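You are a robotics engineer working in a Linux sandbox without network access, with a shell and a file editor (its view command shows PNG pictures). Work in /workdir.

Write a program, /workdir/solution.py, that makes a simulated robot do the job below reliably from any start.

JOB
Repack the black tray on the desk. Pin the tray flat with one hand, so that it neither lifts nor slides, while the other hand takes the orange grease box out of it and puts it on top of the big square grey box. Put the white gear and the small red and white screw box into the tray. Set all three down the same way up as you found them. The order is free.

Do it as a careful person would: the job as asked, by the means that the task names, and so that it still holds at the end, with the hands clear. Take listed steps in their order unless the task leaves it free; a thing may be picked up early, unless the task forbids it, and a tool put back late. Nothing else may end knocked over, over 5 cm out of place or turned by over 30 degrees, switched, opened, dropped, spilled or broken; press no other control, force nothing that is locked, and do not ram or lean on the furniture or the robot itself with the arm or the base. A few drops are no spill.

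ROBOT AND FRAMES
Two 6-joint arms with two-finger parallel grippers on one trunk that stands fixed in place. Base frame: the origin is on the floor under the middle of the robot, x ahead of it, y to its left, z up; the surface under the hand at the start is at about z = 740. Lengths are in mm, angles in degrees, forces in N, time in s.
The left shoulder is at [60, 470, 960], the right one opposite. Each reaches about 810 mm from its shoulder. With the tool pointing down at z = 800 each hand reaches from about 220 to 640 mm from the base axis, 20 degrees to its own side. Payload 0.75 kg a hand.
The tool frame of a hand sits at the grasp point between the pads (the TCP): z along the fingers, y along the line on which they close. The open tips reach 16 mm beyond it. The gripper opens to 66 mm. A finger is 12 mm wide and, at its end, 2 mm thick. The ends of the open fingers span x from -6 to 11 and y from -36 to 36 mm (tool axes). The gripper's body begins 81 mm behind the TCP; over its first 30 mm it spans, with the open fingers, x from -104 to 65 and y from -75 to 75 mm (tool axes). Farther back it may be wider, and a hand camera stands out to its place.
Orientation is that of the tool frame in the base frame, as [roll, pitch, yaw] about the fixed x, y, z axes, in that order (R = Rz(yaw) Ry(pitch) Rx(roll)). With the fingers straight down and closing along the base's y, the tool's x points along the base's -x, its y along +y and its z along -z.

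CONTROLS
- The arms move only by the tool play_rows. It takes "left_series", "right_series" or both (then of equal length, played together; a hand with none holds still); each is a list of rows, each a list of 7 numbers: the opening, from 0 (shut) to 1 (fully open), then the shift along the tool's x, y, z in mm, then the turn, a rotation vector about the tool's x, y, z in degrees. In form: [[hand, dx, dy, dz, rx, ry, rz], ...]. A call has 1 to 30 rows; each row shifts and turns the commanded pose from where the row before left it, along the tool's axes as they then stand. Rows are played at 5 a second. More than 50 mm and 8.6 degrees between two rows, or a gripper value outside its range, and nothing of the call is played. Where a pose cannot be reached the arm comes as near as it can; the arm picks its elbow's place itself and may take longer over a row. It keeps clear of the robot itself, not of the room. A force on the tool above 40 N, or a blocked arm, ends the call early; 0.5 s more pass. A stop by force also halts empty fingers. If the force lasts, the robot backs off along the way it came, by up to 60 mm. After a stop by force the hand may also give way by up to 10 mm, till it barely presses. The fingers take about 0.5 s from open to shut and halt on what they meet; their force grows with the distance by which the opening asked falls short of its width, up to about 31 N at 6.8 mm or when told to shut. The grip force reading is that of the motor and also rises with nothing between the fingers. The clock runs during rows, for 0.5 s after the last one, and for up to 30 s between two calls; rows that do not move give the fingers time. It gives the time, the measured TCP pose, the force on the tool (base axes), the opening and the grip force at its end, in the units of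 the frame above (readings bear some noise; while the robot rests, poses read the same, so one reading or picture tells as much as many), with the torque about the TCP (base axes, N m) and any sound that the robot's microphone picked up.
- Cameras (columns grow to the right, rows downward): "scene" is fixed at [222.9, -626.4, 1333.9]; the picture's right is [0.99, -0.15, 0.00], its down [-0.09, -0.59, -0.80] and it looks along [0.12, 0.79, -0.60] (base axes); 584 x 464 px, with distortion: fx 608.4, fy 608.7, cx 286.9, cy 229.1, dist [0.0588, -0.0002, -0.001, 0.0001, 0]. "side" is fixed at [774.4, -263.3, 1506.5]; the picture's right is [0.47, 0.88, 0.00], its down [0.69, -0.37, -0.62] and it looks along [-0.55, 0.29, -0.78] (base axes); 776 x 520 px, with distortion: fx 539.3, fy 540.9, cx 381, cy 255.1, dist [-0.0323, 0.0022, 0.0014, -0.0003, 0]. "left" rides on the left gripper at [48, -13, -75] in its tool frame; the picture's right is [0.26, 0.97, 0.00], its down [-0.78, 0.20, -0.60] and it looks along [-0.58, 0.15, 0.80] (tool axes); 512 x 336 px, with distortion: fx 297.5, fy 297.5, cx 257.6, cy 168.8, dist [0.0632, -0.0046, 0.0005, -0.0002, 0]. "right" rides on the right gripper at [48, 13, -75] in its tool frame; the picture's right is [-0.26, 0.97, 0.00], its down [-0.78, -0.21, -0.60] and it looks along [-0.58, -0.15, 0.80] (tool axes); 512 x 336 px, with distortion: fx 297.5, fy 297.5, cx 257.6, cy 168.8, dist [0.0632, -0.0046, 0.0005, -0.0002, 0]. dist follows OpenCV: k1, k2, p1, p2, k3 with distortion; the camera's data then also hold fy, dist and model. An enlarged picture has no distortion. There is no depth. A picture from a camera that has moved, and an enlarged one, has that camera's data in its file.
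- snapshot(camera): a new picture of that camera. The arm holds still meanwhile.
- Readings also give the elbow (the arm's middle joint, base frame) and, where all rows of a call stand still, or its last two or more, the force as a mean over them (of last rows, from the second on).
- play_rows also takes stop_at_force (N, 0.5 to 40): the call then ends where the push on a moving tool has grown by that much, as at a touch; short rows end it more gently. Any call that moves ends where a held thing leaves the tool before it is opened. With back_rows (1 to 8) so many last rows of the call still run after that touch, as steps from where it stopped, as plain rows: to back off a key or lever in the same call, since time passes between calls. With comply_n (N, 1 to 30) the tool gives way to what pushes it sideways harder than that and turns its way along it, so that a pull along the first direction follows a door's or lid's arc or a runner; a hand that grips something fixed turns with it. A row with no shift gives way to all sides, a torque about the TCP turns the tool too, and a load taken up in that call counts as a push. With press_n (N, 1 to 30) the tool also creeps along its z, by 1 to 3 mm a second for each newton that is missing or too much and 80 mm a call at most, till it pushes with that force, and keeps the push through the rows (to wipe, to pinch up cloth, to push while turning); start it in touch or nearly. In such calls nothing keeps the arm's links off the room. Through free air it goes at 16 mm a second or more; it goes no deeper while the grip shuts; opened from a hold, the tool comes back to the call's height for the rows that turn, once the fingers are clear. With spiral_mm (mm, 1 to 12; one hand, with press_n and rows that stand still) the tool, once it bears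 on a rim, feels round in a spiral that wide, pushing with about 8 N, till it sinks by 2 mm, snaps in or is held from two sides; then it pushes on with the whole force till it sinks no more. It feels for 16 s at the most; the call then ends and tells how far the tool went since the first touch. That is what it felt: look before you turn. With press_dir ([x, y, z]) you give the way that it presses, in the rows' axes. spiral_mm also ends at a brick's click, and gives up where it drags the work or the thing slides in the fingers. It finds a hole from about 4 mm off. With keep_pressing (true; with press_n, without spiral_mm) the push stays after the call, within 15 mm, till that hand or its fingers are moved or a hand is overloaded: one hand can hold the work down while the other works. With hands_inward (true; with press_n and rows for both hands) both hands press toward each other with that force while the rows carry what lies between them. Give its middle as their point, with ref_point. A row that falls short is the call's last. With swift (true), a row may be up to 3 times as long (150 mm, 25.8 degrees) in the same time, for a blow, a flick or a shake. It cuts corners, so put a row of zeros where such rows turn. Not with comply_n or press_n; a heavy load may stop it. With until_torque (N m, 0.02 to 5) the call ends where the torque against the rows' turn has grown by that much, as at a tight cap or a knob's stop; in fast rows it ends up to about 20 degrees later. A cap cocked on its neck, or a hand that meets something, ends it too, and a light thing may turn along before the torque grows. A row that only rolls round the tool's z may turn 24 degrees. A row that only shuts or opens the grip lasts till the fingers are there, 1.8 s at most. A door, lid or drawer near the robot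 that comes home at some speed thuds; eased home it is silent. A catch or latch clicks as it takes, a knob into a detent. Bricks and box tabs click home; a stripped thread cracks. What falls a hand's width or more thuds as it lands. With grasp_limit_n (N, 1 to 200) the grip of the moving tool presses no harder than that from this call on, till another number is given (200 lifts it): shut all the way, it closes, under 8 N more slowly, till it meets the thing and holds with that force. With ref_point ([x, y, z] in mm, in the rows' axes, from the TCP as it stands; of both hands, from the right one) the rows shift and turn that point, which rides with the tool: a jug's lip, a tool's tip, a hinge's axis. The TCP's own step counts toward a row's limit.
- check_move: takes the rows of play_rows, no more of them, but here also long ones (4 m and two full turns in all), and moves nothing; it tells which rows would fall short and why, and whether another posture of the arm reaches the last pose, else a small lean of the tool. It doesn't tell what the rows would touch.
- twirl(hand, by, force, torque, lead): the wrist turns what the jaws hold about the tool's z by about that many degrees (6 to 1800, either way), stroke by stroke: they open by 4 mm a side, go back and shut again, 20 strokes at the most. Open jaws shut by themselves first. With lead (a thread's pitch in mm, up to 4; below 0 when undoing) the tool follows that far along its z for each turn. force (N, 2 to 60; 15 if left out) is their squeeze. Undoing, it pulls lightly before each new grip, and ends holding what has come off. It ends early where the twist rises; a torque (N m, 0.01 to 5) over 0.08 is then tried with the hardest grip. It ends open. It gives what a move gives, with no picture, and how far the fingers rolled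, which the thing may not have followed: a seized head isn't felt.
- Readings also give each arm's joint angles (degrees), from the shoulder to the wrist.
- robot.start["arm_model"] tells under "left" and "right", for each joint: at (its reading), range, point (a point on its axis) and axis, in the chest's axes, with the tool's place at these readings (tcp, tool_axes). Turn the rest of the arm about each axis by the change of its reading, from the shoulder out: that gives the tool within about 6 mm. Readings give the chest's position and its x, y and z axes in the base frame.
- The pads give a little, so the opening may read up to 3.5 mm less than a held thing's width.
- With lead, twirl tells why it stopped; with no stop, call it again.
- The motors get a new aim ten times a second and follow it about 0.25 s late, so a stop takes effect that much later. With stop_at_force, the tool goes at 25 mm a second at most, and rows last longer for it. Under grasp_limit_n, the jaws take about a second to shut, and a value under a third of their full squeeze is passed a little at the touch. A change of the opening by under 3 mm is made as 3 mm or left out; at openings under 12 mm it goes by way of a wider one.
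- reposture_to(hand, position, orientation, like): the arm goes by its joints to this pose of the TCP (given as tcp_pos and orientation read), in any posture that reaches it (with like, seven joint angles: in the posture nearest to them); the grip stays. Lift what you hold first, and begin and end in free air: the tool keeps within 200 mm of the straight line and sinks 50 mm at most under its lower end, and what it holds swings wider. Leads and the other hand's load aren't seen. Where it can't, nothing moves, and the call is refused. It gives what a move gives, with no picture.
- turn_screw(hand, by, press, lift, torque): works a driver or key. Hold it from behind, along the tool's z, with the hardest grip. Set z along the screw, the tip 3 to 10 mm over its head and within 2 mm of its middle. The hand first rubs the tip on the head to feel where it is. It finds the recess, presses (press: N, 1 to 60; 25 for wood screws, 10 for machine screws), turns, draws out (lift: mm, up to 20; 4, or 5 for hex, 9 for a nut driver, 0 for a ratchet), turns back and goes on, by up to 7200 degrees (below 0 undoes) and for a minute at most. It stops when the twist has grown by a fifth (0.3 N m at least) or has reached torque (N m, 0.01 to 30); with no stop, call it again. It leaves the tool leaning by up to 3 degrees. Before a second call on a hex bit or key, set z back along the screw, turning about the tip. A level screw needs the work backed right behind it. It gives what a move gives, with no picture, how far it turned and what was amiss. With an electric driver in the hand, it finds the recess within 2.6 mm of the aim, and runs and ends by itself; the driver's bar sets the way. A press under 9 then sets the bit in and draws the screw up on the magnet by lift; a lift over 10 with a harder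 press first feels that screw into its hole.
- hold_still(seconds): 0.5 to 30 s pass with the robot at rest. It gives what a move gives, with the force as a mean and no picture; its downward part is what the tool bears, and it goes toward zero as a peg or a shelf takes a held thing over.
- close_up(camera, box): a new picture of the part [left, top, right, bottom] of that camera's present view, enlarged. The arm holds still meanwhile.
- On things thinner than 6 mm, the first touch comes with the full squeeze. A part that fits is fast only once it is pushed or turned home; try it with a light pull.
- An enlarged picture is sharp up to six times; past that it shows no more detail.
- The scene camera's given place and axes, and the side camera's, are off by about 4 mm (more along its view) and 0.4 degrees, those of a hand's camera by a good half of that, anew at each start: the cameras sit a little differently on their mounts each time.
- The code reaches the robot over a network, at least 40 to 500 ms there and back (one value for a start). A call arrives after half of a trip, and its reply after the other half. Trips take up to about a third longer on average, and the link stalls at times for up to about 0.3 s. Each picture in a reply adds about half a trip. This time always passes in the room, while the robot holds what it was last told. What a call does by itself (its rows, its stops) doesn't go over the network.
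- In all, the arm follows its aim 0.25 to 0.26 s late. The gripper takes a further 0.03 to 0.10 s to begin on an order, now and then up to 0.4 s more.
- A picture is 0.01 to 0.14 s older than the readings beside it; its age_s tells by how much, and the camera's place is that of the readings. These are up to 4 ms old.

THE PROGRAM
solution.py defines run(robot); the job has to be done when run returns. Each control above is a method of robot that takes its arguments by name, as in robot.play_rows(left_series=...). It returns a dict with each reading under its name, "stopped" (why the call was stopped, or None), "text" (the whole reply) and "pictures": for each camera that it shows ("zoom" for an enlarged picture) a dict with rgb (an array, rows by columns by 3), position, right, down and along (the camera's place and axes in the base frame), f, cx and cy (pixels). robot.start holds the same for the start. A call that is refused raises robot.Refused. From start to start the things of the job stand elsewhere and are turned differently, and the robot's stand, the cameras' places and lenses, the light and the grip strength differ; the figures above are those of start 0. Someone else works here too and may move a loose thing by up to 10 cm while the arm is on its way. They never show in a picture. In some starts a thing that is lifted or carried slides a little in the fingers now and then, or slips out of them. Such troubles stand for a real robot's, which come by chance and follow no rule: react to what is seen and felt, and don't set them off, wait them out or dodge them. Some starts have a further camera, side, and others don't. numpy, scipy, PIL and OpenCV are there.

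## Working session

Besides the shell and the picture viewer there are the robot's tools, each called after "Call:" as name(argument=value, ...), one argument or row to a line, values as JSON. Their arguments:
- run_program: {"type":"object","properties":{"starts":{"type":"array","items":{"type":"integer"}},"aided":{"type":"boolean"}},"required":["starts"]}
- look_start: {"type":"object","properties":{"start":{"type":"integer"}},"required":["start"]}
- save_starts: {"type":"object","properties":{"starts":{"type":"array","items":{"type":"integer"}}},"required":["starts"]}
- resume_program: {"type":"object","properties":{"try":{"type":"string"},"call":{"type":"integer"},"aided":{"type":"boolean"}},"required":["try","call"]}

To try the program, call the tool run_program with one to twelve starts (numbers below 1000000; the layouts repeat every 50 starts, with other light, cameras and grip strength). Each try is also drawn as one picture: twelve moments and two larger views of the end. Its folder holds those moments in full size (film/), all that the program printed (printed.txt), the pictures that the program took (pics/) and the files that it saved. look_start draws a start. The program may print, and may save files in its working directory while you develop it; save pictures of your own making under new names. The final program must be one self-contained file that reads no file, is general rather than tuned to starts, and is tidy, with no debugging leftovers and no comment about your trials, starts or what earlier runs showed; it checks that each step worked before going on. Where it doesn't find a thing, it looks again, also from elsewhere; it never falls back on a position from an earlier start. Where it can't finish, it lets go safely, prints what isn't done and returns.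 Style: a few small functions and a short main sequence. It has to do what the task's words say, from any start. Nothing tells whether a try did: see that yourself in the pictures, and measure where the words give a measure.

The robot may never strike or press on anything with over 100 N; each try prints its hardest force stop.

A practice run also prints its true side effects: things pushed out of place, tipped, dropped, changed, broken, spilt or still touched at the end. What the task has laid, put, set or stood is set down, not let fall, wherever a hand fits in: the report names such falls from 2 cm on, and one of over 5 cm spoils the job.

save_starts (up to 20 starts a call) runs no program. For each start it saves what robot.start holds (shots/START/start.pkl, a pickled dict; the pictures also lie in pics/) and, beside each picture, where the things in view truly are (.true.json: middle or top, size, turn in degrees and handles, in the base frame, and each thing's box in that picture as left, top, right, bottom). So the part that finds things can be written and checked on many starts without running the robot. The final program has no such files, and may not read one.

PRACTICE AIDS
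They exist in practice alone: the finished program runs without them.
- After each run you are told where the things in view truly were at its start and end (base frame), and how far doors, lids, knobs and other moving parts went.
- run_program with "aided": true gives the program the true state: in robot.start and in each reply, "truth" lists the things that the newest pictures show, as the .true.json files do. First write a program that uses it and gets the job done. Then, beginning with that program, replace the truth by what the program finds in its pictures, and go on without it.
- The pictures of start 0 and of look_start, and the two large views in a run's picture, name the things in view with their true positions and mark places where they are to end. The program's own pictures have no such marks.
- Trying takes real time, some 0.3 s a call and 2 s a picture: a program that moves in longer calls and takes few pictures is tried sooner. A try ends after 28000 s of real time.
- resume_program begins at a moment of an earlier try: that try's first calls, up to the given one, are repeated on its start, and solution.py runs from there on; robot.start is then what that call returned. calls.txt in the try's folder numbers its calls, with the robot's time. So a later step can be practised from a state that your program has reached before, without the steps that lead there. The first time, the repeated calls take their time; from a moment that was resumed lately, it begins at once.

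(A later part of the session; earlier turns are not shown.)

```bash
cd /workdir; awk '$1>=84 && $1<=150' runs/019_start118/log.txt | sed 's/the force on the tool passed its limit at 40 N (the readings are from after the stop); the commanded pose is now the measured one//; s/ j \[[^]]*\]//' | cut -c1-190
```

```text
 84   161   move r [346 -27 759 91 0 -0] off [0.8 0.3 1.7 0.0 -0.1 0.0] F [0 2 8] w 48.3 P e69
 85   162   move r [346 -27 752 91 0 -0] off [1.0 0.9 7.7 0.1 -0.3 0.2] F [-7 -12 16] w 48.3 P e69
 86   163   move r [347 -26 760 91 -0 0] off [0.1 0.2 0.1 -0.1 0.1 -0.1] F [-11 -16 6] w 48.3  e69
 87   165 grip r 60 -> 60.5 force 0.1
 88   167   move r [347 -26 809 91 -0 -0] off [0.3 1.6 0.1 -0.1 0.2 0.2] F [-0 -1 -8] w 60.5  e67
 89   167 see#25 right gear 40 OK (0.81 0 0.92 0 0.10) at [347 -23 743 30] err [-1.5 5.8 2.6 4.0] TILTED [740.0, 764.0]
 89   167 transfer gear risk 1.2 done
 90   172   move r [240 -290 1020 50 0 0] off [-1.9 -2.1 3.4 0.5 -0.3 1.2] F [8 10 2] w 60.5  e117
 91   173 grip l 66.0 -> 66.0 force 0.0
 92   176   move l [321 42 871 -80 0 5] off [0.9 0.3 -10.2 0.2 0.0 -1.2] F [-10 17 2] w 66.0  e79
 93   176 see#26 left gear 130 OK (0.81 0 0.67 2 0.12) (0.81 1 0.71 2 0.12) (0.81 2 0.90 3 0.11) (0.81 3 1.00 0 0.11) at [346 -19 750 -0][-5 -0] err [-1.8 9.6 10.0 3.6] TILTED [740.0, 764.0]
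 93   176 PRINT no way to move the gear
 93   176 grip l 66.0 -> 66.0 force 0.1
 94   181   move l [240 300 1020 -50 0 0] off [1.4 1.6 4.3 0.1 -0.2 1.2] F [8 -9 3] w 66.0  e118
 95   182 grip r 66.0 -> 66.0 force 0.0
 96   182 see#27 scene grey box 0 OK (0.00 0 0.80 1 0.20) (0.00 1 0.89 0 0.19) at [330 95 741 229] err [0.4 5.6 0.5 0.6]
 96   182 see#28 scene screw box 0 OK (0.00 0 0.94 3 0.11) at [535 107 744 -165] err [-0.4 4.2 0.4 -0.3]
 96   182 see#29 scene grease box 0 NO (0.00 0 0.64 0 0.12) (0.00 1 0.71 0 0.12) 
 96   182 see#30 scene grease box 330 NO (0.57 0 0.49 0 0.12) (0.57 1 0.47 0 0.20) (0.55 0 0.65 0 0.12) (0.55 1 0.20 0 0.37) (0.52 0 0.49 0 0.12) (0.52 1 0.58 0 0.23) 
 96   182 see#31 scene gear 0 NO (0.00 0 0.27 1 0.33) (0.00 1 0.30 0 0.25)  TILTED [740.0, 764.0]
 96   182 see#32 scene gear 330 OK (0.87 0 0.67 11 0.09) (0.87 1 0.88 0 0.08) at [348 -26 743 0] err [0.3 3.3 3.0 4.1] TILTED [740.0, 764.0]
 96   182 see#33 scene tray 20 OK (0.66 0 0.91 1 0.00) at [542 75 739 90] err [1.2 7.6 -0.8 -0.8]
 97   182 see#34 side grease box 0 OK (0.00 0 0.69 1 0.08) (0.00 1 0.68 0 0.08) at [328 91 780 -86] err [1.4 3.2 -0.1 1.3]
 97   182 grip l 66.0 -> 66.0 force 0.1
 98   189   move l [323 39 871 -80 0 5] off [-1.9 -0.2 -9.5 -0.4 -0.4 -1.1] F [-11 19 -1] w 66.0  e78
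 99   189 see#35 left gear 130 OK (0.83 0 0.56 1 0.11) (0.83 1 0.81 3 0.11) (0.83 2 0.83 4 0.11) (0.83 3 0.98 0 0.11) at [347 -20 750 -0][-4 0] err [-1.2 8.5 9.8 3.5] TILTED [740.0, 764.0]
 99   189 grip l 66.0 -> 66.0 force 0.1
100   191   move l [345 -16 823 -61 -2 18] off [-0.3 0.3 0.3 -0.0 -0.1 -0.4] F [-10 18 3] w 66.0  e77
101   191 see#36 left gear 0 OK (0.00 0 0.97 4 0.12) at [346 -23 747 -1][-5 0] err [-1.6 6.3 7.5 3.0] TILTED [740.0, 764.0]
102   193   move l [345 -18 793 -61 -3 18] off [0.7 -0.6 0.2 0.1 -0.1 0.1] F [3 -4 5] w 66.0  e78
103   193 see#37 left gear 0 OK (0.00 0 0.92 3 0.16) (0.00 1 0.94 1 0.16) (0.00 2 0.96 1 0.16) (0.00 3 0.96 0 0.16) at [346 -24 746 -1][-5 1] err [-2.0 5.4 6.4 3.5] TILTED [740.0, 764.0]
104   195   move l [344 -19 780 -61 -3 18] off [-1.2 1.0 -0.4 0.0 -0.0 -0.2] F [-3 4 6] w 66.0  e78
105   196   move l [344 -19 771 -61 -3 18] off [0.3 -1.1 0.6 -0.1 -0.0 0.2] F [-10 16 6] w 66.0 P e77
106   197   move l [344 -19 764 -61 -3 18] off [1.8 -0.9 0.9 0.3 0.1 0.6] F [2 -5 5] w 66.0 P e78
107   199 grip l 0 -> 48.3 force 33.1
108   201   move l [344 -19 809 -61 -3 18] off [-0.2 -0.2 -1.5 0.3 0.6 0.3] F [-1 3 -10] w 48.3  e77
110   211   move l [519 30 806 -45 0 14] off [0.5 -1.2 2.2 -0.2 -0.5 0.2] F [3 -1 4] w 48.3  e34
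111   211 see#38 left gear 0 OK (0.00 0 0.89 0 0.16) (0.00 1 0.86 1 0.16) (0.00 2 0.89 0 0.16) (0.00 3 0.90 0 0.16) at [521 27 788 15][1 1] err [-2.5 4.5 4.3 3.9]
112   214 STOPPED stopped in row 8 (left hand):  {'left_ft_force': [5.7, -4.8, 0.2], 'left_grip_force': 32.7, 'right_ft_force': [-0.2, -0.5, 1.0], 'right_grip_force': 0.0}
112   214 PRINT stopped in row 8 (left hand): 
113   216   move l [524 25 836 -45 -0 16] off [-2.5 2.0 -8.2 0.0 0.0 -1.0] F [-15 14 -4] w 48.3  e32
114   218   move l [524 25 836 -45 -0 16] off [1.2 -2.1 4.4 0.1 -0.2 0.6] F [1 1 -2] w 47.6  e31
116   228   move l [345 -19 811 -61 -3 19] off [0.7 1.8 0.4 0.0 0.6 -0.1] F [13 -19 -6] w 47.6  e79
117   231   move l [345 -19 782 -61 -3 19] off [0.9 0.4 0.8 0.2 -0.1 0.4] F [-0 -2 5] w 47.6  e79
118   232   move l [345 -19 774 -61 -3 19] off [-0.1 -0.6 0.5 -0.3 0.1 0.0] F [-9 17 5] w 47.6 P e79
119   233   move l [345 -19 766 -61 -3 19] off [-0.1 0.6 -0.0 0.1 0.0 -0.3] F [-0 1 4] w 47.6 P e79
120   234   move l [345 -19 757 -61 -3 19] off [0.7 -0.3 7.9 -0.4 0.2 -0.0] F [-8 13 14] w 47.6 P e79
121   236   move l [346 -19 764 -61 -3 19] off [0.1 -0.2 0.1 0.0 -0.0 0.0] F [-9 13 4] w 47.6  e79
122   237 grip l 60 -> 59.8 force 0.0
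123   239   move l [345 -19 813 -61 -3 19] off [1.5 -0.0 0.4 -0.2 0.4 -0.4] F [-2 3 -10] w 59.8  e77
124   240 grip l 66.0 -> 65.8 force 0.0
125   242   move l [346 -20 860 -61 -3 19] off [-0.9 0.7 -1.2 -0.1 -0.2 -0.1] F [-1 2 -9] w 65.8  e76
126   246   move l [240 300 1020 -50 0 0] off [-3.2 2.4 3.0 0.1 -0.2 1.9] F [9 -10 4] w 65.8  e119
126   246 grip r 66.0 -> 66.0 force 0.0
127   246 see#39 scene grey box 0 OK (0.00 0 0.90 0 0.18) (0.00 1 0.90 0 0.18) at [330 93 740 229] err [0.3 4.2 0.5 0.6]
127   246 see#40 scene screw box 0 OK (0.00 0 0.97 0 0.11) at [535 106 744 -165] err [-0.5 3.4 0.5 -0.3]
127   246 see#41 scene grease box 0 NO (0.00 0 0.70 0 0.12) (0.00 1 0.70 0 0.12) 
127   246 see#42 scene grease box 330 OK (0.57 0 0.49 0 0.12) (0.57 1 0.46 0 0.21) (0.55 0 0.76 0 0.12) (0.55 1 0.36 0 0.43) (0.52 0 0.49 0 0.12) (0.52 1 0.60 0 0.23) at [328 91 780 -86] err
127   246 see#43 scene gear 0 NO (0.00 0 0.67 1 0.08) (0.00 1 0.62 0 0.08)  TILTED [740.0, 764.0]
127   246 see#44 scene gear 330 OK (0.88 0 0.88 1 0.07) at [349 -31 746 -4] err [-0.3 0.2 6.2 4.1] TILTED [740.0, 764.0]
127   246 see#45 scene tray 20 OK (0.66 0 0.93 0 0.00) at [542 74 739 90] err [1.5 7.4 -0.9 -0.8]
127   246 grip l 66.0 -> 65.8 force 0.0
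128   252   move l [323 34 874 -80 0 5] off [-0.5 1.4 -10.7 0.1 -0.8 -1.4] F [-11 17 0] w 65.8  e76
129   252 see#46 left gear 130 OK (0.84 0 0.62 4 0.12) (0.84 1 0.85 2 0.11) (0.84 2 0.73 4 0.11) (0.84 3 0.94 0 0.11) (0.46 0 0.25 1 0.12) (0.46 1 0.28 0 0.30) (0.46 2 0.73 2 0.11) (0.46 3 0
129   252 grip l 66.0 -> 65.8 force 0.1
130   255   move l [343 -14 820 -64 -0 21] off [0.8 -0.9 0.4 0.0 0.1 -0.2] F [3 -4 6] w 65.8  e81
131   255 see#47 left gear 0 OK (0.00 0 0.88 1 0.14) (0.00 1 0.94 0 0.14) (0.00 2 0.94 1 0.14) (0.00 3 1.00 0 0.14) at [345 -20 747 -3] err [-3.8 10.6 6.6 4.9] TILTED [740.0, 764.0]
132   258   move l [343 -15 792 -63 -0 21] off [-0.5 0.4 0.5 0.1 0.3 0.2] F [2 -1 5] w 65.8  e82
133   258 see#48 left gear 0 OK (0.00 0 0.88 3 0.16) (0.00 1 0.88 1 0.16) (0.00 2 0.94 1 0.16) (0.00 3 0.96 0 0.16) at [346 -20 746 -4] err [-3.4 11.1 6.1 4.4] TILTED [740.0, 764.0]
134   260   move l [343 -15 780 -64 -0 21] off [0.1 -0.3 0.1 -0.1 -0.1 -0.2] F [-10 16 5] w 65.8  e82
135   261   move l [343 -15 771 -64 -0 21] off [0.2 -0.6 -0.4 -0.1 -0.2 0.3] F [2 -2 5] w 65.8 P e82
136   262   move l [343 -15 764 -64 -0 21] off [0.4 -0.5 0.1 -0.1 -0.0 0.2] F [-8 15 6] w 65.8 P e82
137   264 grip l 0 -> 0.0 force 22.0
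137   264 PRINT the fingers missed the gear
138   266   move l [343 -20 837 -64 0 22] off [-1.4 4.0 -4.1 0.1 -0.0 -0.6] F [-1 4 -9] w 0.0  e81
139   270   move l [240 300 1020 -50 0 0] off [0.8 1.5 4.2 0.2 -0.4 1.6] F [9 -9 4] w 0.0  e118
139   270 grip r 66.0 -> 66.0 force 0.1
140   270 see#49 scene grey box 0 OK (0.00 0 0.90 0 0.19) (0.00 1 0.90 0 0.19) at [330 94 740 229] err [0.3 4.9 0.4 0.5]
140   270 see#50 scene screw box 0 OK (0.00 0 0.97 0 0.11) at [535 107 744 -165] err [-0.4 4.0 0.4 -0.3]
140   270 see#51 scene grease box 0 OK (0.00 0 0.66 0 0.12) (0.00 1 0.78 0 0.12) at [327 92 780 -85] err [0.3 4.1 0.1 1.5]
140   270 see#52 scene gear 0 NO (0.00 0 0.31 0 0.32) (0.00 1 0.35 0 0.34) 
140   270 see#53 scene gear 330 OK (0.93 0 0.30 0 0.32) (0.93 1 0.85 0 0.08) at [351 -53 743 17] err [0.4 4.1 0.2 3.7]
140   270 see#54 scene tray 20 OK (0.66 0 0.93 0 0.00) at [543 74 739 90] err [1.6 7.5 -1.0 -0.8]
141   274 grip l 66.0 -> 66.0 force 0.0
142   277   move l [326 12 871 -80 0 5] off [-2.0 -0.7 -10.0 0.3 -0.3 -0.9] F [-11 19 1] w 66.0  e70
143   277 see#55 left gear 130 OK (0.92 0 0.90 4 0.10) at [351 -52 743 16] err [0.4 4.7 0.1 3.4]
143   277 grip l 66.0 -> 66.0 force 0.1
144   279   move l [350 -47 816 -74 0 21] off [1.3 0.0 1.0 0.0 -0.2 -0.1] F [3 -4 6] w 66.0  e70
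145   279 see#56 left gear 0 OK (0.00 0 1.00 0 0.12) at [351 -52 743 17] err [0.3 4.6 0.2 3.5]
146   281   move l [350 -47 789 -73 0 21] off [-0.8 -0.3 -0.0 -0.4 0.0 -0.1] F [3 -5 6] w 66.0  e71
147   281 see#57 left gear 0 OK (0.00 0 0.96 0 0.15) at [351 -52 743 17] err [0.3 4.6 0.2 3.8]
148   282   move l [350 -47 777 -73 0 21] off [-0.4 0.3 -0.3 -0.1 0.1 -0.0] F [3 -4 5] w 66.0  e72
149   284   move l [350 -47 768 -73 0 21] off [0.3 -0.8 0.2 0.1 -0.0 -0.0] F [-11 17 5] w 66.0 P e71
150   285   move l [350 -47 762 -73 0 21] off [1.0 -0.1 0.4 0.6 -0.2 0.0] F [3 -6 5] w 66.0 P e71
```

```bash
cd /workdir; awk '$1>=120 && $1<=215' runs/019_start139/log.txt | grep -v '  move' | sed 's/ j \[[^]]*\]//; s/(0\.[0-9]* [0-9] [^)]*) (0\.[0-9]* [0-9] [^)]*) (0\.[0-9]* [0-9] [^)]*) (0\.[0-9]* [0-9] [^)]*) \(([^)]*) \)\+/... /' | cut -c1-170 | head -90
```

```text
120   247 grip l 66.0 -> 65.8 force 0.1
122   251 see#60 left screw box 130 OK (0.85 0 0.99 1 0.12) at [344 -23 743 121] err [1.1 1.4 -0.2 -0.4]
122   251 grip l 66.0 -> 65.8 force 0.1
124   253 see#61 left screw box 0 OK (0.00 0 1.00 0 0.14) at [344 -22 743 121] err [1.2 1.5 -0.3 -0.3]
126   255 see#62 left screw box 0 OK (0.00 0 1.00 1 0.14) at [344 -23 743 121] err [1.5 1.4 -0.4 -0.4]
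131   262 grip l 0 -> 49.3 force 33.2
133   268 STOPPED stopped in row 12 (left hand): the held thing left the tool; the commanded pose is now the measured one {'left_ft_force': [-3.6, 3.9, -0.8], 'left_grip_
133   268 PRINT stopped in row 12 (left hand): the held thing left the tool; the commanded pose is now the measured one
136   276 grip r 66.0 -> 66.0 force 0.1
137   276 see#63 scene grey box 0 OK (0.00 0 0.91 0 0.30) (0.00 1 0.91 0 0.30) at [275 217 740 27] err [-0.6 3.0 0.1 0.2]
137   276 see#64 scene screw box 0 NO (0.00 0 0.40 0 0.59) (0.00 1 0.40 0 0.59)  TILTED [740.0, 797.0]
137   276 see#65 scene screw box 330 NO ...  TILTED [740.0, 797.0]
137   276 see#66 scene grease box 0 NO (0.00 0 0.00 0 0.30) (0.00 1 0.00 0 0.30) 
137   276 see#67 scene grease box 330 NO ... 
137   276 see#68 scene gear 0 OK (0.00 0 0.92 0 0.10) at [252 -141 744 8] err [0.6 0.6 0.9 4.0]
137   276 see#69 scene tray 20 OK (0.64 0 1.00 0 0.00) at [474 120 739 86] err [1.6 3.9 -0.8 0.2]
138   276 see#70 side screw box 0 NO (0.00 0 0.33 0 0.41) (0.00 1 0.33 0 0.41)  TILTED [740.0, 797.0]
138   276 see#71 side screw box 330 NO ...  TILTED [740.0, 797.0]
138   276 see#72 side grease box 0 OK (0.00 0 0.89 0 0.07) at [273 216 780 72] err [0.1 1.9 0.5 0.4]
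140   283 see#73 left grey box 45 NO  
140   283 see#74 left grease box 45 OK (0.60 0 0.93 0 0.08) at [273 216 780 72] err [0.1 1.9 0.4 0.4]
140   283 see#75 left screw box 0 NO (0.00 0 0.50 0 0.39) (0.00 1 0.50 0 0.39) (0.00 2 0.53 0 0.39) (0.00 3 0.55 0 0.39)  TILTED [740.0, 797.0]
140   283 see#76 left screw box 330 NO ...  TILTED [740.0, 797.0]
141   283 see#77 scene screw box 0 NO (0.00 0 0.36 0 0.60) (0.00 1 0.36 0 0.60)  TILTED [740.0, 797.0]
141   283 see#78 scene screw box 330 NO ...  TILTED [740.0, 797.0]
143   289 see#79 left grey box 45 NO  
143   289 see#80 left screw box 0 NO (0.00 0 0.00 0 0.30) (0.00 1 0.00 0 0.30) (0.00 2 0.00 0 0.30) (0.00 3 0.00 0 0.30)  TILTED [740.0, 797.0]
143   289 see#81 left screw box 330 OK ... at [259 176 743 117] err [-96.6 157.1 3.0 -17.5] TILTED [740.0, 797.0]
144   292 grip l 66.0 -> 65.6 force 0.0
146   294 see#82 left screw box 130 NO (0.49 0 0.57 0 0.30) (0.49 1 0.71 0 0.30) (0.49 2 0.88 0 0.30) (0.49 3 0.94 1 0.30)  TILTED [740.0, 797.0]
147   294 see#83 scene screw box 0 NO (0.00 0 0.55 0 0.30) (0.00 1 0.55 0 0.30)  TILTED [740.0, 797.0]
147   294 see#84 scene screw box 330 NO ...  TILTED [740.0, 797.0]
148   294 see#85 side screw box 0 NO (0.00 0 0.13 0 0.30) (0.00 1 0.15 0 0.30)  TILTED [740.0, 797.0]
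148   294 see#86 side screw box 330 NO ...  TILTED [740.0, 797.0]
150   299 see#87 left grey box 45 NO  
150   299 see#88 left grease box 45 OK (0.56 0 0.86 0 0.10) at [274 215 780 72] err [0.6 1.4 0.4 0.4]
150   299 see#89 left tray 45 OK (0.70 0 0.97 1 0.00) at [474 119 739 86] err [2.0 3.2 -0.7 0.2]
150   299 see#90 left screw box 0 NO (0.00 0 0.51 1 0.30) (0.00 1 0.51 0 0.30) (0.00 2 0.58 0 0.30) (0.00 3 0.91 0 0.30)  TILTED [740.0, 797.0]
150   299 see#91 left screw box 330 NO ...  TILTED [740.0, 797.0]
151   299 see#92 scene screw box 0 NO (0.00 0 0.54 0 0.30) (0.00 1 0.58 0 0.30)  TILTED [740.0, 797.0]
151   299 see#93 scene screw box 330 NO ...  TILTED [740.0, 797.0]
153   305 see#94 left grey box 45 NO  
153   305 see#95 left grease box 45 OK ... at [270 215 786 73][6 -3] err [-3.1 1.4 5.9 1.5]
153   305 see#96 left tray 45 OK (0.62 0 0.84 5 0.00) at [474 119 739 86] err [1.9 3.2 -0.7 0.2]
153   305 see#97 left screw box 0 OK (0.00 0 1.00 1 0.30) (0.00 1 1.00 0 0.30) (0.00 2 1.00 0 0.30) (0.00 3 1.00 0 0.30) at [261 177 743 118] err [-95.2 158.1 3.0 -17.2] 
153   305 grip l 66.0 -> 65.6 force 0.1
155   308 see#98 left screw box 130 NO (0.50 0 0.46 0 0.30) (0.50 1 0.65 0 0.30) (0.50 2 0.51 0 0.30) (0.50 3 0.64 0 0.30)  TILTED [740.0, 797.0]
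156   308 see#99 scene screw box 0 NO (0.00 0 0.49 1 0.30) (0.00 1 0.55 0 0.30)  TILTED [740.0, 797.0]
156   308 see#100 scene screw box 330 NO ...  TILTED [740.0, 797.0]
157   308 see#101 side screw box 0 NO (0.00 0 0.00 0 0.30) (0.00 1 0.29 0 0.30)  TILTED [740.0, 797.0]
157   308 see#102 side screw box 330 NO ...  TILTED [740.0, 797.0]
159   313 see#103 left grey box 45 NO  
159   313 see#104 left grease box 45 OK (0.55 0 0.80 3 0.12) (0.55 1 0.73 0 0.12) (0.55 2 0.94 3 0.11) (0.55 3 0.92 1 0.10) at [274 216 783 74][3 -2] err [0.7 1.6 3.4 1.5
159   313 see#105 left tray 45 OK (0.71 0 0.85 2 0.00) at [474 119 739 86] err [1.7 3.1 -0.7 0.3]
159   313 see#106 left screw box 0 NO (0.00 0 0.47 0 0.30) (0.00 1 0.49 0 0.30) (0.00 2 0.52 0 0.30) (0.00 3 0.92 0 0.30)  TILTED [740.0, 797.0]
159   313 see#107 left screw box 330 NO ...  TILTED [740.0, 797.0]
160   313 see#108 scene screw box 0 NO (0.00 0 0.27 1 0.30) (0.00 1 0.56 0 0.30)  TILTED [740.0, 797.0]
160   313 see#109 scene screw box 330 NO ...  TILTED [740.0, 797.0]
162   319 see#110 left grey box 45 NO  
162   319 see#111 left grease box 45 OK (0.82 0 0.93 1 0.09) at [274 215 783 73][1 -2] err [1.5 1.5 3.2 1.3]
162   319 see#112 left tray 45 OK (0.63 0 0.85 0 0.00) at [474 119 739 86] err [1.7 3.2 -0.7 0.3]
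162   319 see#113 left screw box 0 NO (0.00 0 0.57 0 0.30) (0.00 1 0.57 0 0.30) (0.00 2 0.57 0 0.30) (0.00 3 0.57 0 0.30)  TILTED [740.0, 797.0]
162   319 see#114 left screw box 330 NO ...  TILTED [740.0, 797.0]
163   319 see#115 scene screw box 0 NO (0.00 0 0.51 1 0.30) (0.00 1 0.60 0 0.30)  TILTED [740.0, 797.0]
163   319 see#116 scene screw box 330 NO ...  TILTED [740.0, 797.0]
166   328 see#117 right screw box 0 NO (0.00 0 0.00 0 0.30) (0.00 1 0.00 0 0.30) (0.00 2 0.00 0 0.30) (0.00 3 0.00 0 0.30)  TILTED [740.0, 797.0]
166   328 see#118 right screw box 330 OK (0.48 0 0.00 0 0.30) (0.48 1 0.44 0 0.22) (0.48 2 0.00 0 0.30) (0.48 3 1.00 5 0.11) at [362 24 750 316][26 -5] err [5.5 4.8 9.6 1
166   328 PRINT the left hand cannot see the screw box
166   328 grip l 66.0 -> 65.6 force 0.1
166   328 grip r 66.0 -> 66.0 force 0.1
168   333 see#119 scene grey box 0 OK (0.00 0 0.92 0 0.30) (0.00 1 0.92 0 0.30) at [276 216 740 27] err [-0.2 2.3 0.0 0.2]
168   333 see#120 scene screw box 0 NO (0.00 0 0.48 1 0.10) (0.00 1 0.62 0 0.13)  TILTED [740.0, 797.0]
168   333 see#121 scene screw box 330 NO ...  TILTED [740.0, 797.0]
168   333 see#122 scene grease box 0 NO (0.00 0 0.00 0 0.30) (0.00 1 0.00 0 0.30) 
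168   333 see#123 scene grease box 330 NO ... 
168   333 see#124 scene gear 0 OK (0.00 0 0.92 0 0.10) at [252 -142 744 8] err [0.8 -0.1 1.1 4.0]
168   333 see#125 scene tray 20 OK (0.67 0 0.97 0 0.00) at [474 119 739 86] err [1.8 3.2 -0.7 0.3]
169   333 see#126 side screw box 0 NO (0.00 0 0.35 0 0.37) (0.00 1 0.37 0 0.38)  TILTED [740.0, 797.0]
169   333 see#127 side screw box 330 NO ...  TILTED [740.0, 797.0]
169   333 see#128 side grease box 0 OK (0.00 0 0.76 5 0.08) (0.00 1 0.74 0 0.08) at [275 216 781 73][0 -1] err [2.3 1.7 0.8 1.0]
171   340 see#129 left grey box 45 NO  
171   340 see#130 left grease box 45 OK (0.49 0 0.94 0 0.12) at [275 216 781 73][0 -1] err [2.3 1.7 0.8 1.0]
171   340 see#131 left tray 45 OK (0.70 0 0.86 1 0.00) at [474 119 739 86] err [1.6 3.3 -0.9 0.2]
171   340 see#132 left screw box 0 NO (0.00 0 0.34 2 0.24) (0.00 1 0.39 0 0.27) (0.00 2 0.43 1 0.27) (0.00 3 0.53 1 0.16)  TILTED [740.0, 797.0]
171   340 see#133 left screw box 330 NO ...  TILTED [740.0, 797.0]
172   340 see#134 scene screw box 0 NO (0.00 0 0.50 1 0.11) (0.00 1 0.58 0 0.14)  TILTED [740.0, 797.0]
172   340 see#135 scene screw box 330 NO ...  TILTED [740.0, 797.0]
174   346 see#136 left grey box 45 NO  
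174   346 see#137 left grease box 45 OK (0.84 0 0.90 0 0.08) at [275 216 781 73][0 -1] err [2.3 1.7 0.9 1.0]
174   346 see#138 left tray 45 OK (0.64 0 0.86 0 0.00) at [474 119 739 86] err [1.6 3.4 -0.9 0.2]
```

```bash
cd /workdir/dev; cat sheet.py; cat replay.py; cat lib.py
```

```text
import sys,cv2,glob,numpy as np
d=glob.glob(f'/workdir/runs/{sys.argv[1]}*')[0]; fs=[f'{d}/see{int(n):02d}.jpg' for n in sys.argv[2:]] or sorted(glob.glob(d+'/see*.jpg'))
ims=[cv2.resize(cv2.imread(f),(512,336),interpolation=cv2.INTER_AREA) for f in fs]; c=3 if len(ims)>4 else 2; ims+=[ims[0]*0]*(-len(ims)%c)
cv2.imwrite('/workdir/dev/v.png',np.vstack([np.hstack(ims[i:i+c]) for i in range(0,len(ims),c)]))
"""Helpers to rebuild views from runs."""
exec(open('/workdir/dev/main.py').read())
import pickle,glob,sys,time
cv2.setNumThreads(1); np.set_printoptions(suppress=True,precision=1,linewidth=200)
TN={TRAY:'tool tray',GREASE:'grease box',GREY:'hotend box',SCREWS:'screw box',GEAR:'printed gear'}
recognise.dbg=[]
def views_of(prefix): return pickle.load(open(glob.glob(f'/workdir/runs/{prefix}*')[0]+'/views.pkl','rb'))
def rebuild(d,camera=None):
    w=World()
    if len(d['world'][0])==len(w.mean): w.mean,w.cov,w.known=deepcopy(d['world'])
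    class R: start={**{h+'_gripper_width':66 for h in HANDS},**{h+'_tcp_pos':[300,0,1000] for h in HANDS},**{h+'_orientation':[180,0,180] for h in HANDS}}
    arms=[Arm(R,w,h) for h in HANDS]
    for a in arms: a.q,a.width=d['q'][a.name],d['width'][a.name]
    cam=d.get('camera',camera)
    return View(w,cam,d['picture'],arms),arms
def true(d,m):
    t=d['truth'][TN[m]]; return replace(SHAPES[m],x=t['centre'][0],y=t['centre'][1],yaw=t['yaw'],foot=t['foot_top_z'][0])
def err(w,d,m):
    a,b=w.thing(m),true(d,m); return np.array([a.x-b.x,a.y-b.y,wrap(a.yaw-b.yaw,SYMMETRY[m])])
def dbg(): s=' '.join('%d:%.2f/%.0f/%.2f'%x[1:] for x in recognise.dbg[:4]); recognise.dbg.clear(); return s
def overlay(v,f=None):
    im=v.picture['rgb'][:,:,::-1].copy()
    for a,b,s_,h_ in zip(*(f or fit.dbg)):
        if s_: cv2.line(im,tuple((a*16).astype(int)),tuple((b*16).astype(int)),(0,255,0) if h_>.4 else (0,0,255),1,cv2.LINE_AA,4)
    return cv2.resize(im,(512,336))
def sheet(ims,c=3):
    ims=ims+[ims[0]*0]*(-len(ims)%c); cv2.imwrite('/workdir/dev/v.png',np.vstack([np.hstack(ims[i:i+c]) for i in range(0,len(ims),c)]))
import pickle, json, glob, os, numpy as np
def load(s):
    d=pickle.load(open(f'/workdir/shots/{s}/start.pkl','rb'))
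    return d
def truth(s):
    T={}
    for f in sorted(glob.glob(f'/workdir/shots/{s}/pics/*.true.json')):
        for t in json.load(open(f))['things']:
            n=t['name']
            if 'top' in t: n+='_top'
            T.setdefault(n,t)
    return T
import cv2
def proj(c,P):
    P=np.asarray(P,float)-c['position']
    z=P@c['along']; x=P@c['right']/z; y=P@c['down']/z
    d=c.get('dist')
    if d is not None:
        r=x*x+y*y; k=1+d[0]*r+d[1]*r*r
        x,y=x*k+2*d[2]*x*y+d[3]*(r+2*x*x), y*k+d[2]*(r+2*y*y)+2*d[3]*x*y
    return np.stack([c['cx']+c['f']*x,c['cy']+c.get('fy',c['f'])*y],-1)
def off(s):
    return np.array(truth(s)['printer door']['centre'])-[475,410,1046]
def line(im,c,a,b,col,k=1):
    P=np.linspace(a,b,12)
    if ((P-c['position'])@c['along']).min()<20: return
    u=(proj(c,P)+0.5)*k-0.5
    if np.abs(u).max()>5000: return
    cv2.polylines(im,[(u*16).astype(np.int32)],False,col,1,cv2.LINE_AA,4)
def box(im,c,lo,hi,col,k=1,R=np.eye(3),t=0):
    import itertools
    V=[np.array(v) for v in itertools.product(*zip(lo,hi))]
    for i in range(8):
        for j in range(i):
            if bin(i^j).count('1')==1: line(im,c,R@V[i]+t,R@V[j]+t,col,k)
def ray(c,u):
    K=np.array([[c['f'],0,c['cx']],[0,c.get('fy',c['f']),c['cy']],[0,0,1]])
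    x,y=cv2.undistortPoints(np.array([[u]],float),K,np.array(c.get('dist',np.zeros(5)),float))[0,0]
    d=c['along']+x*c['right']+y*c['down']; return d/np.linalg.norm(d)
def tri(obs,room=True):
    A=np.zeros((3,3));b=np.zeros(3);L=[]
    for s,cn,u in obs:
        c=load(s)['pictures'][cn]; d=ray(c,u); p=c['position']-(off(s) if room else 0)
        M=np.eye(3)-np.outer(d,d); A+=M;b+=M@p;L.append((M,p))
    X=np.linalg.solve(A,b); return X.round(),[round(float(np.linalg.norm(M@(X-p)))) for M,p in L]
```

```bash
cd /workdir/dev; python sheet.py 019_start139 65 71 76 81 118 121; grep -n 'screw box.* OK\|PRINT\|transfer' ../runs/019_start139/log.txt | tail -32 | sed 's/ j \[[^]]*\]//; s/\(([^)]*) \)\+/... /' | cut -c1-170
```

```text
142:100   211 see#56 right screw box 0 OK ... at [360 -141 743 -145] err [-0.0 3.5 0.2 -0.2]
144:102   213 see#57 right screw box 0 OK ... at [360 -141 743 -145] err [0.3 3.1 0.1 -0.2]
152:110   228 see#58 right screw box 0 OK ... at [344 -26 776 120][0 2] err [1.4 0.2 0.6 0.0] TILTED [775.0, 803.0]
160:118   240 see#59 right screw box 40 OK ... at [345 -24 743 120] err [1.8 0.4 -0.1 -0.7]
161:118   240 transfer screw box risk 0.8 done
165:122   251 see#60 left screw box 130 OK ... at [344 -23 743 121] err [1.1 1.4 -0.2 -0.4]
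168:124   253 see#61 left screw box 0 OK ... at [344 -22 743 121] err [1.2 1.5 -0.3 -0.3]
170:126   255 see#62 left screw box 0 OK ... at [344 -23 743 121] err [1.5 1.4 -0.4 -0.4]
178:133   268 PRINT stopped in row 12 (left hand): the held thing left the tool; the commanded pose is now the measured one
202:143   289 see#81 left screw box 330 OK ... at [259 176 743 117] err [-96.6 157.1 3.0 -17.5] TILTED [740.0, 797.0]
222:153   305 see#97 left screw box 0 OK ... at [261 177 743 118] err [-95.2 158.1 3.0 -17.2] TILTED [740.0, 797.0]
249:166   328 see#118 right screw box 330 OK ... at [362 24 750 316][26 -5] err [5.5 4.8 9.6 1.3] TILTED [740.0, 797.0]
250:166   328 PRINT the left hand cannot see the screw box
282:178   355 see#143 right screw box 0 OK ... at [363 23 749 316][26 -8] err [6.6 4.4 9.5 1.2] TILTED [740.0, 797.0]
309:192   385 see#163 right screw box 0 OK ... at [363 23 750 316][26 -8] err [6.6 4.2 9.7 1.2] TILTED [740.0, 797.0]
336:206   415 see#183 right screw box 0 OK ... at [363 23 750 316][26 -9] err [6.8 4.1 9.6 1.2] TILTED [740.0, 797.0]
337:206   415 PRINT the left hand cannot see the screw box
368:214   433 see#209 left screw box 330 OK ... at [275 173 743 28] err [-80.8 154.0 3.0 72.8] TILTED [740.0, 797.0]
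388:223   449 see#225 left screw box 0 OK ... at [275 173 743 28] err [-80.9 154.0 3.0 72.8] TILTED [740.0, 797.0]
408:232   463 see#241 left screw box 0 OK ... at [275 173 743 28] err [-80.9 153.9 3.0 72.8] TILTED [740.0, 797.0]
409:232   463 PRINT the left hand cannot see the screw box
439:240   482 see#266 left screw box 0 OK ... at [275 173 743 28] err [-80.8 154.0 3.0 72.8] TILTED [740.0, 797.0]
462:260   519 transfer gear risk 2.5 done
475:267   529 see#281 left screw box 330 OK ... at [353 24 756 167][-5 24] err [2.5 -0.6 15.9 2.6] TILTED [740.0, 800.0]
478:269   534 see#282 left screw box 130 OK ... at [352 24 757 166][-4 24] err [2.3 -1.0 16.7 2.3] TILTED [740.0, 800.0]
481:271   537 see#283 left screw box 0 OK ... at [352 23 757 168][-4 24] err [2.3 -2.0 16.6 4.5] TILTED [740.0, 800.0]
483:273   538 see#284 left screw box 0 OK ... at [353 23 757 169][-4 24] err [2.6 -2.0 16.5 4.7] TILTED [740.0, 800.0]
490:280   553 see#285 left screw box 0 OK ... at [454 152 781 99][2 7] err [-1.4 -5.8 5.0 -0.0] TILTED [776.0, 816.0]
499:289   567 see#286 left screw box 40 OK ... at [456 154 743 102] err [-2.7 -3.0 -1.2 0.0]
500:289   567 transfer screw box risk 1.3 done
504:291   572 see#289 scene screw box 0 OK ... at [459 156 744 102] err [-0.2 -1.0 -0.2 -0.0]
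513:294   579 see#297 left screw box 45 OK ... at [459 157 744 102] err [-0.1 -0.5 -0.3 -0.5]
```

View /workdir/dev/v.png

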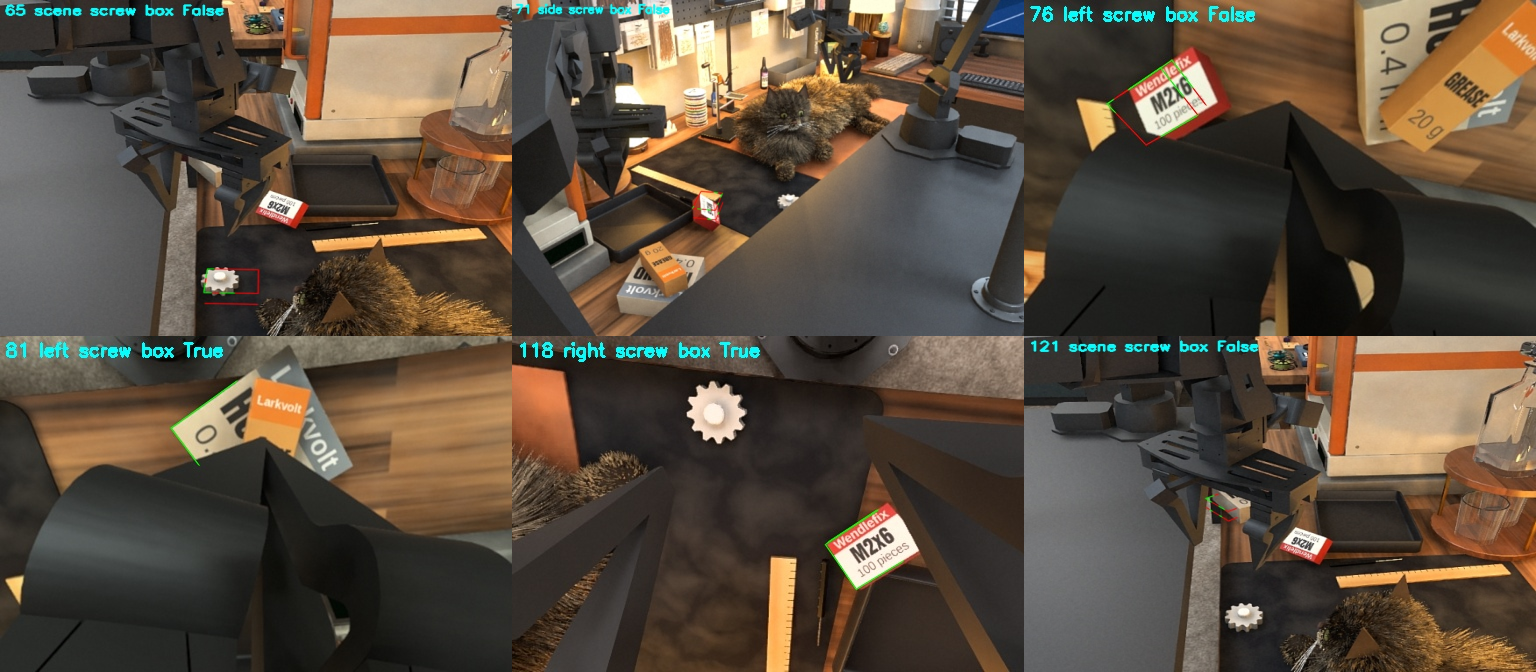

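```bash
cd /workdir/dev; grep -n 'left screw box 130' ../runs/019_start139/log.txt | sed 's/ j \[[^]]*\]//' | cut -c1-330; python sheet.py 019_start139 $(grep 'left screw box 130' ../runs/019_start139/log.txt | sed 's/.*see#\([0-9]*\).*/\1/' | sed -n '4,5p;9p') 281
```

```text
165:122   251 see#60 left screw box 130 OK (0.85 0 0.99 1 0.12) at [344 -23 743 121] err [1.1 1.4 -0.2 -0.4]
205:146   294 see#82 left screw box 130 NO (0.49 0 0.57 0 0.30) (0.49 1 0.71 0 0.30) (0.49 2 0.88 0 0.30) (0.49 3 0.94 1 0.30)  TILTED [740.0, 797.0]
225:155   308 see#98 left screw box 130 NO (0.50 0 0.46 0 0.30) (0.50 1 0.65 0 0.30) (0.50 2 0.51 0 0.30) (0.50 3 0.64 0 0.30)  TILTED [740.0, 797.0]
286:181   363 see#144 left screw box 130 NO (0.64 0 0.34 2 0.29) (0.64 1 0.46 0 0.45) (0.64 2 0.36 6 0.45) (0.64 3 0.69 3 0.39)  TILTED [740.0, 797.0]
313:195   392 see#164 left screw box 130 NO (0.63 0 0.33 2 0.30) (0.63 1 0.45 0 0.45) (0.63 2 0.40 5 0.45) (0.63 3 0.71 3 0.39)  TILTED [740.0, 797.0]
371:216   438 see#210 left screw box 130 NO (0.49 0 0.77 0 0.30) (0.49 1 0.77 0 0.30) (0.49 2 0.74 0 0.30) (0.49 3 0.92 0 0.30)  TILTED [740.0, 797.0]
391:225   452 see#226 left screw box 130 NO (0.48 0 0.74 0 0.30) (0.48 1 0.71 0 0.30) (0.48 2 0.71 0 0.30) (0.48 3 0.93 0 0.30)  TILTED [740.0, 797.0]
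465:263   524 see#272 left screw box 130 NO (0.49 0 0.73 1 0.30) (0.49 1 0.52 0 0.30) (0.49 2 0.73 0 0.30) (0.49 3 0.91 1 0.30)  TILTED [740.0, 800.0]
478:269   534 see#282 left screw box 130 OK (0.83 0 0.67 1 0.12) (0.83 1 0.72 0 0.12) (0.83 2 0.86 1 0.12) (0.83 3 0.83 0 0.12) (0.42 0 0.94 1 0.12) at [352 24 757 166][-4 24] err [2.3 -1.0 16.7 2.3] TILTED [740.0, 800.0]
```

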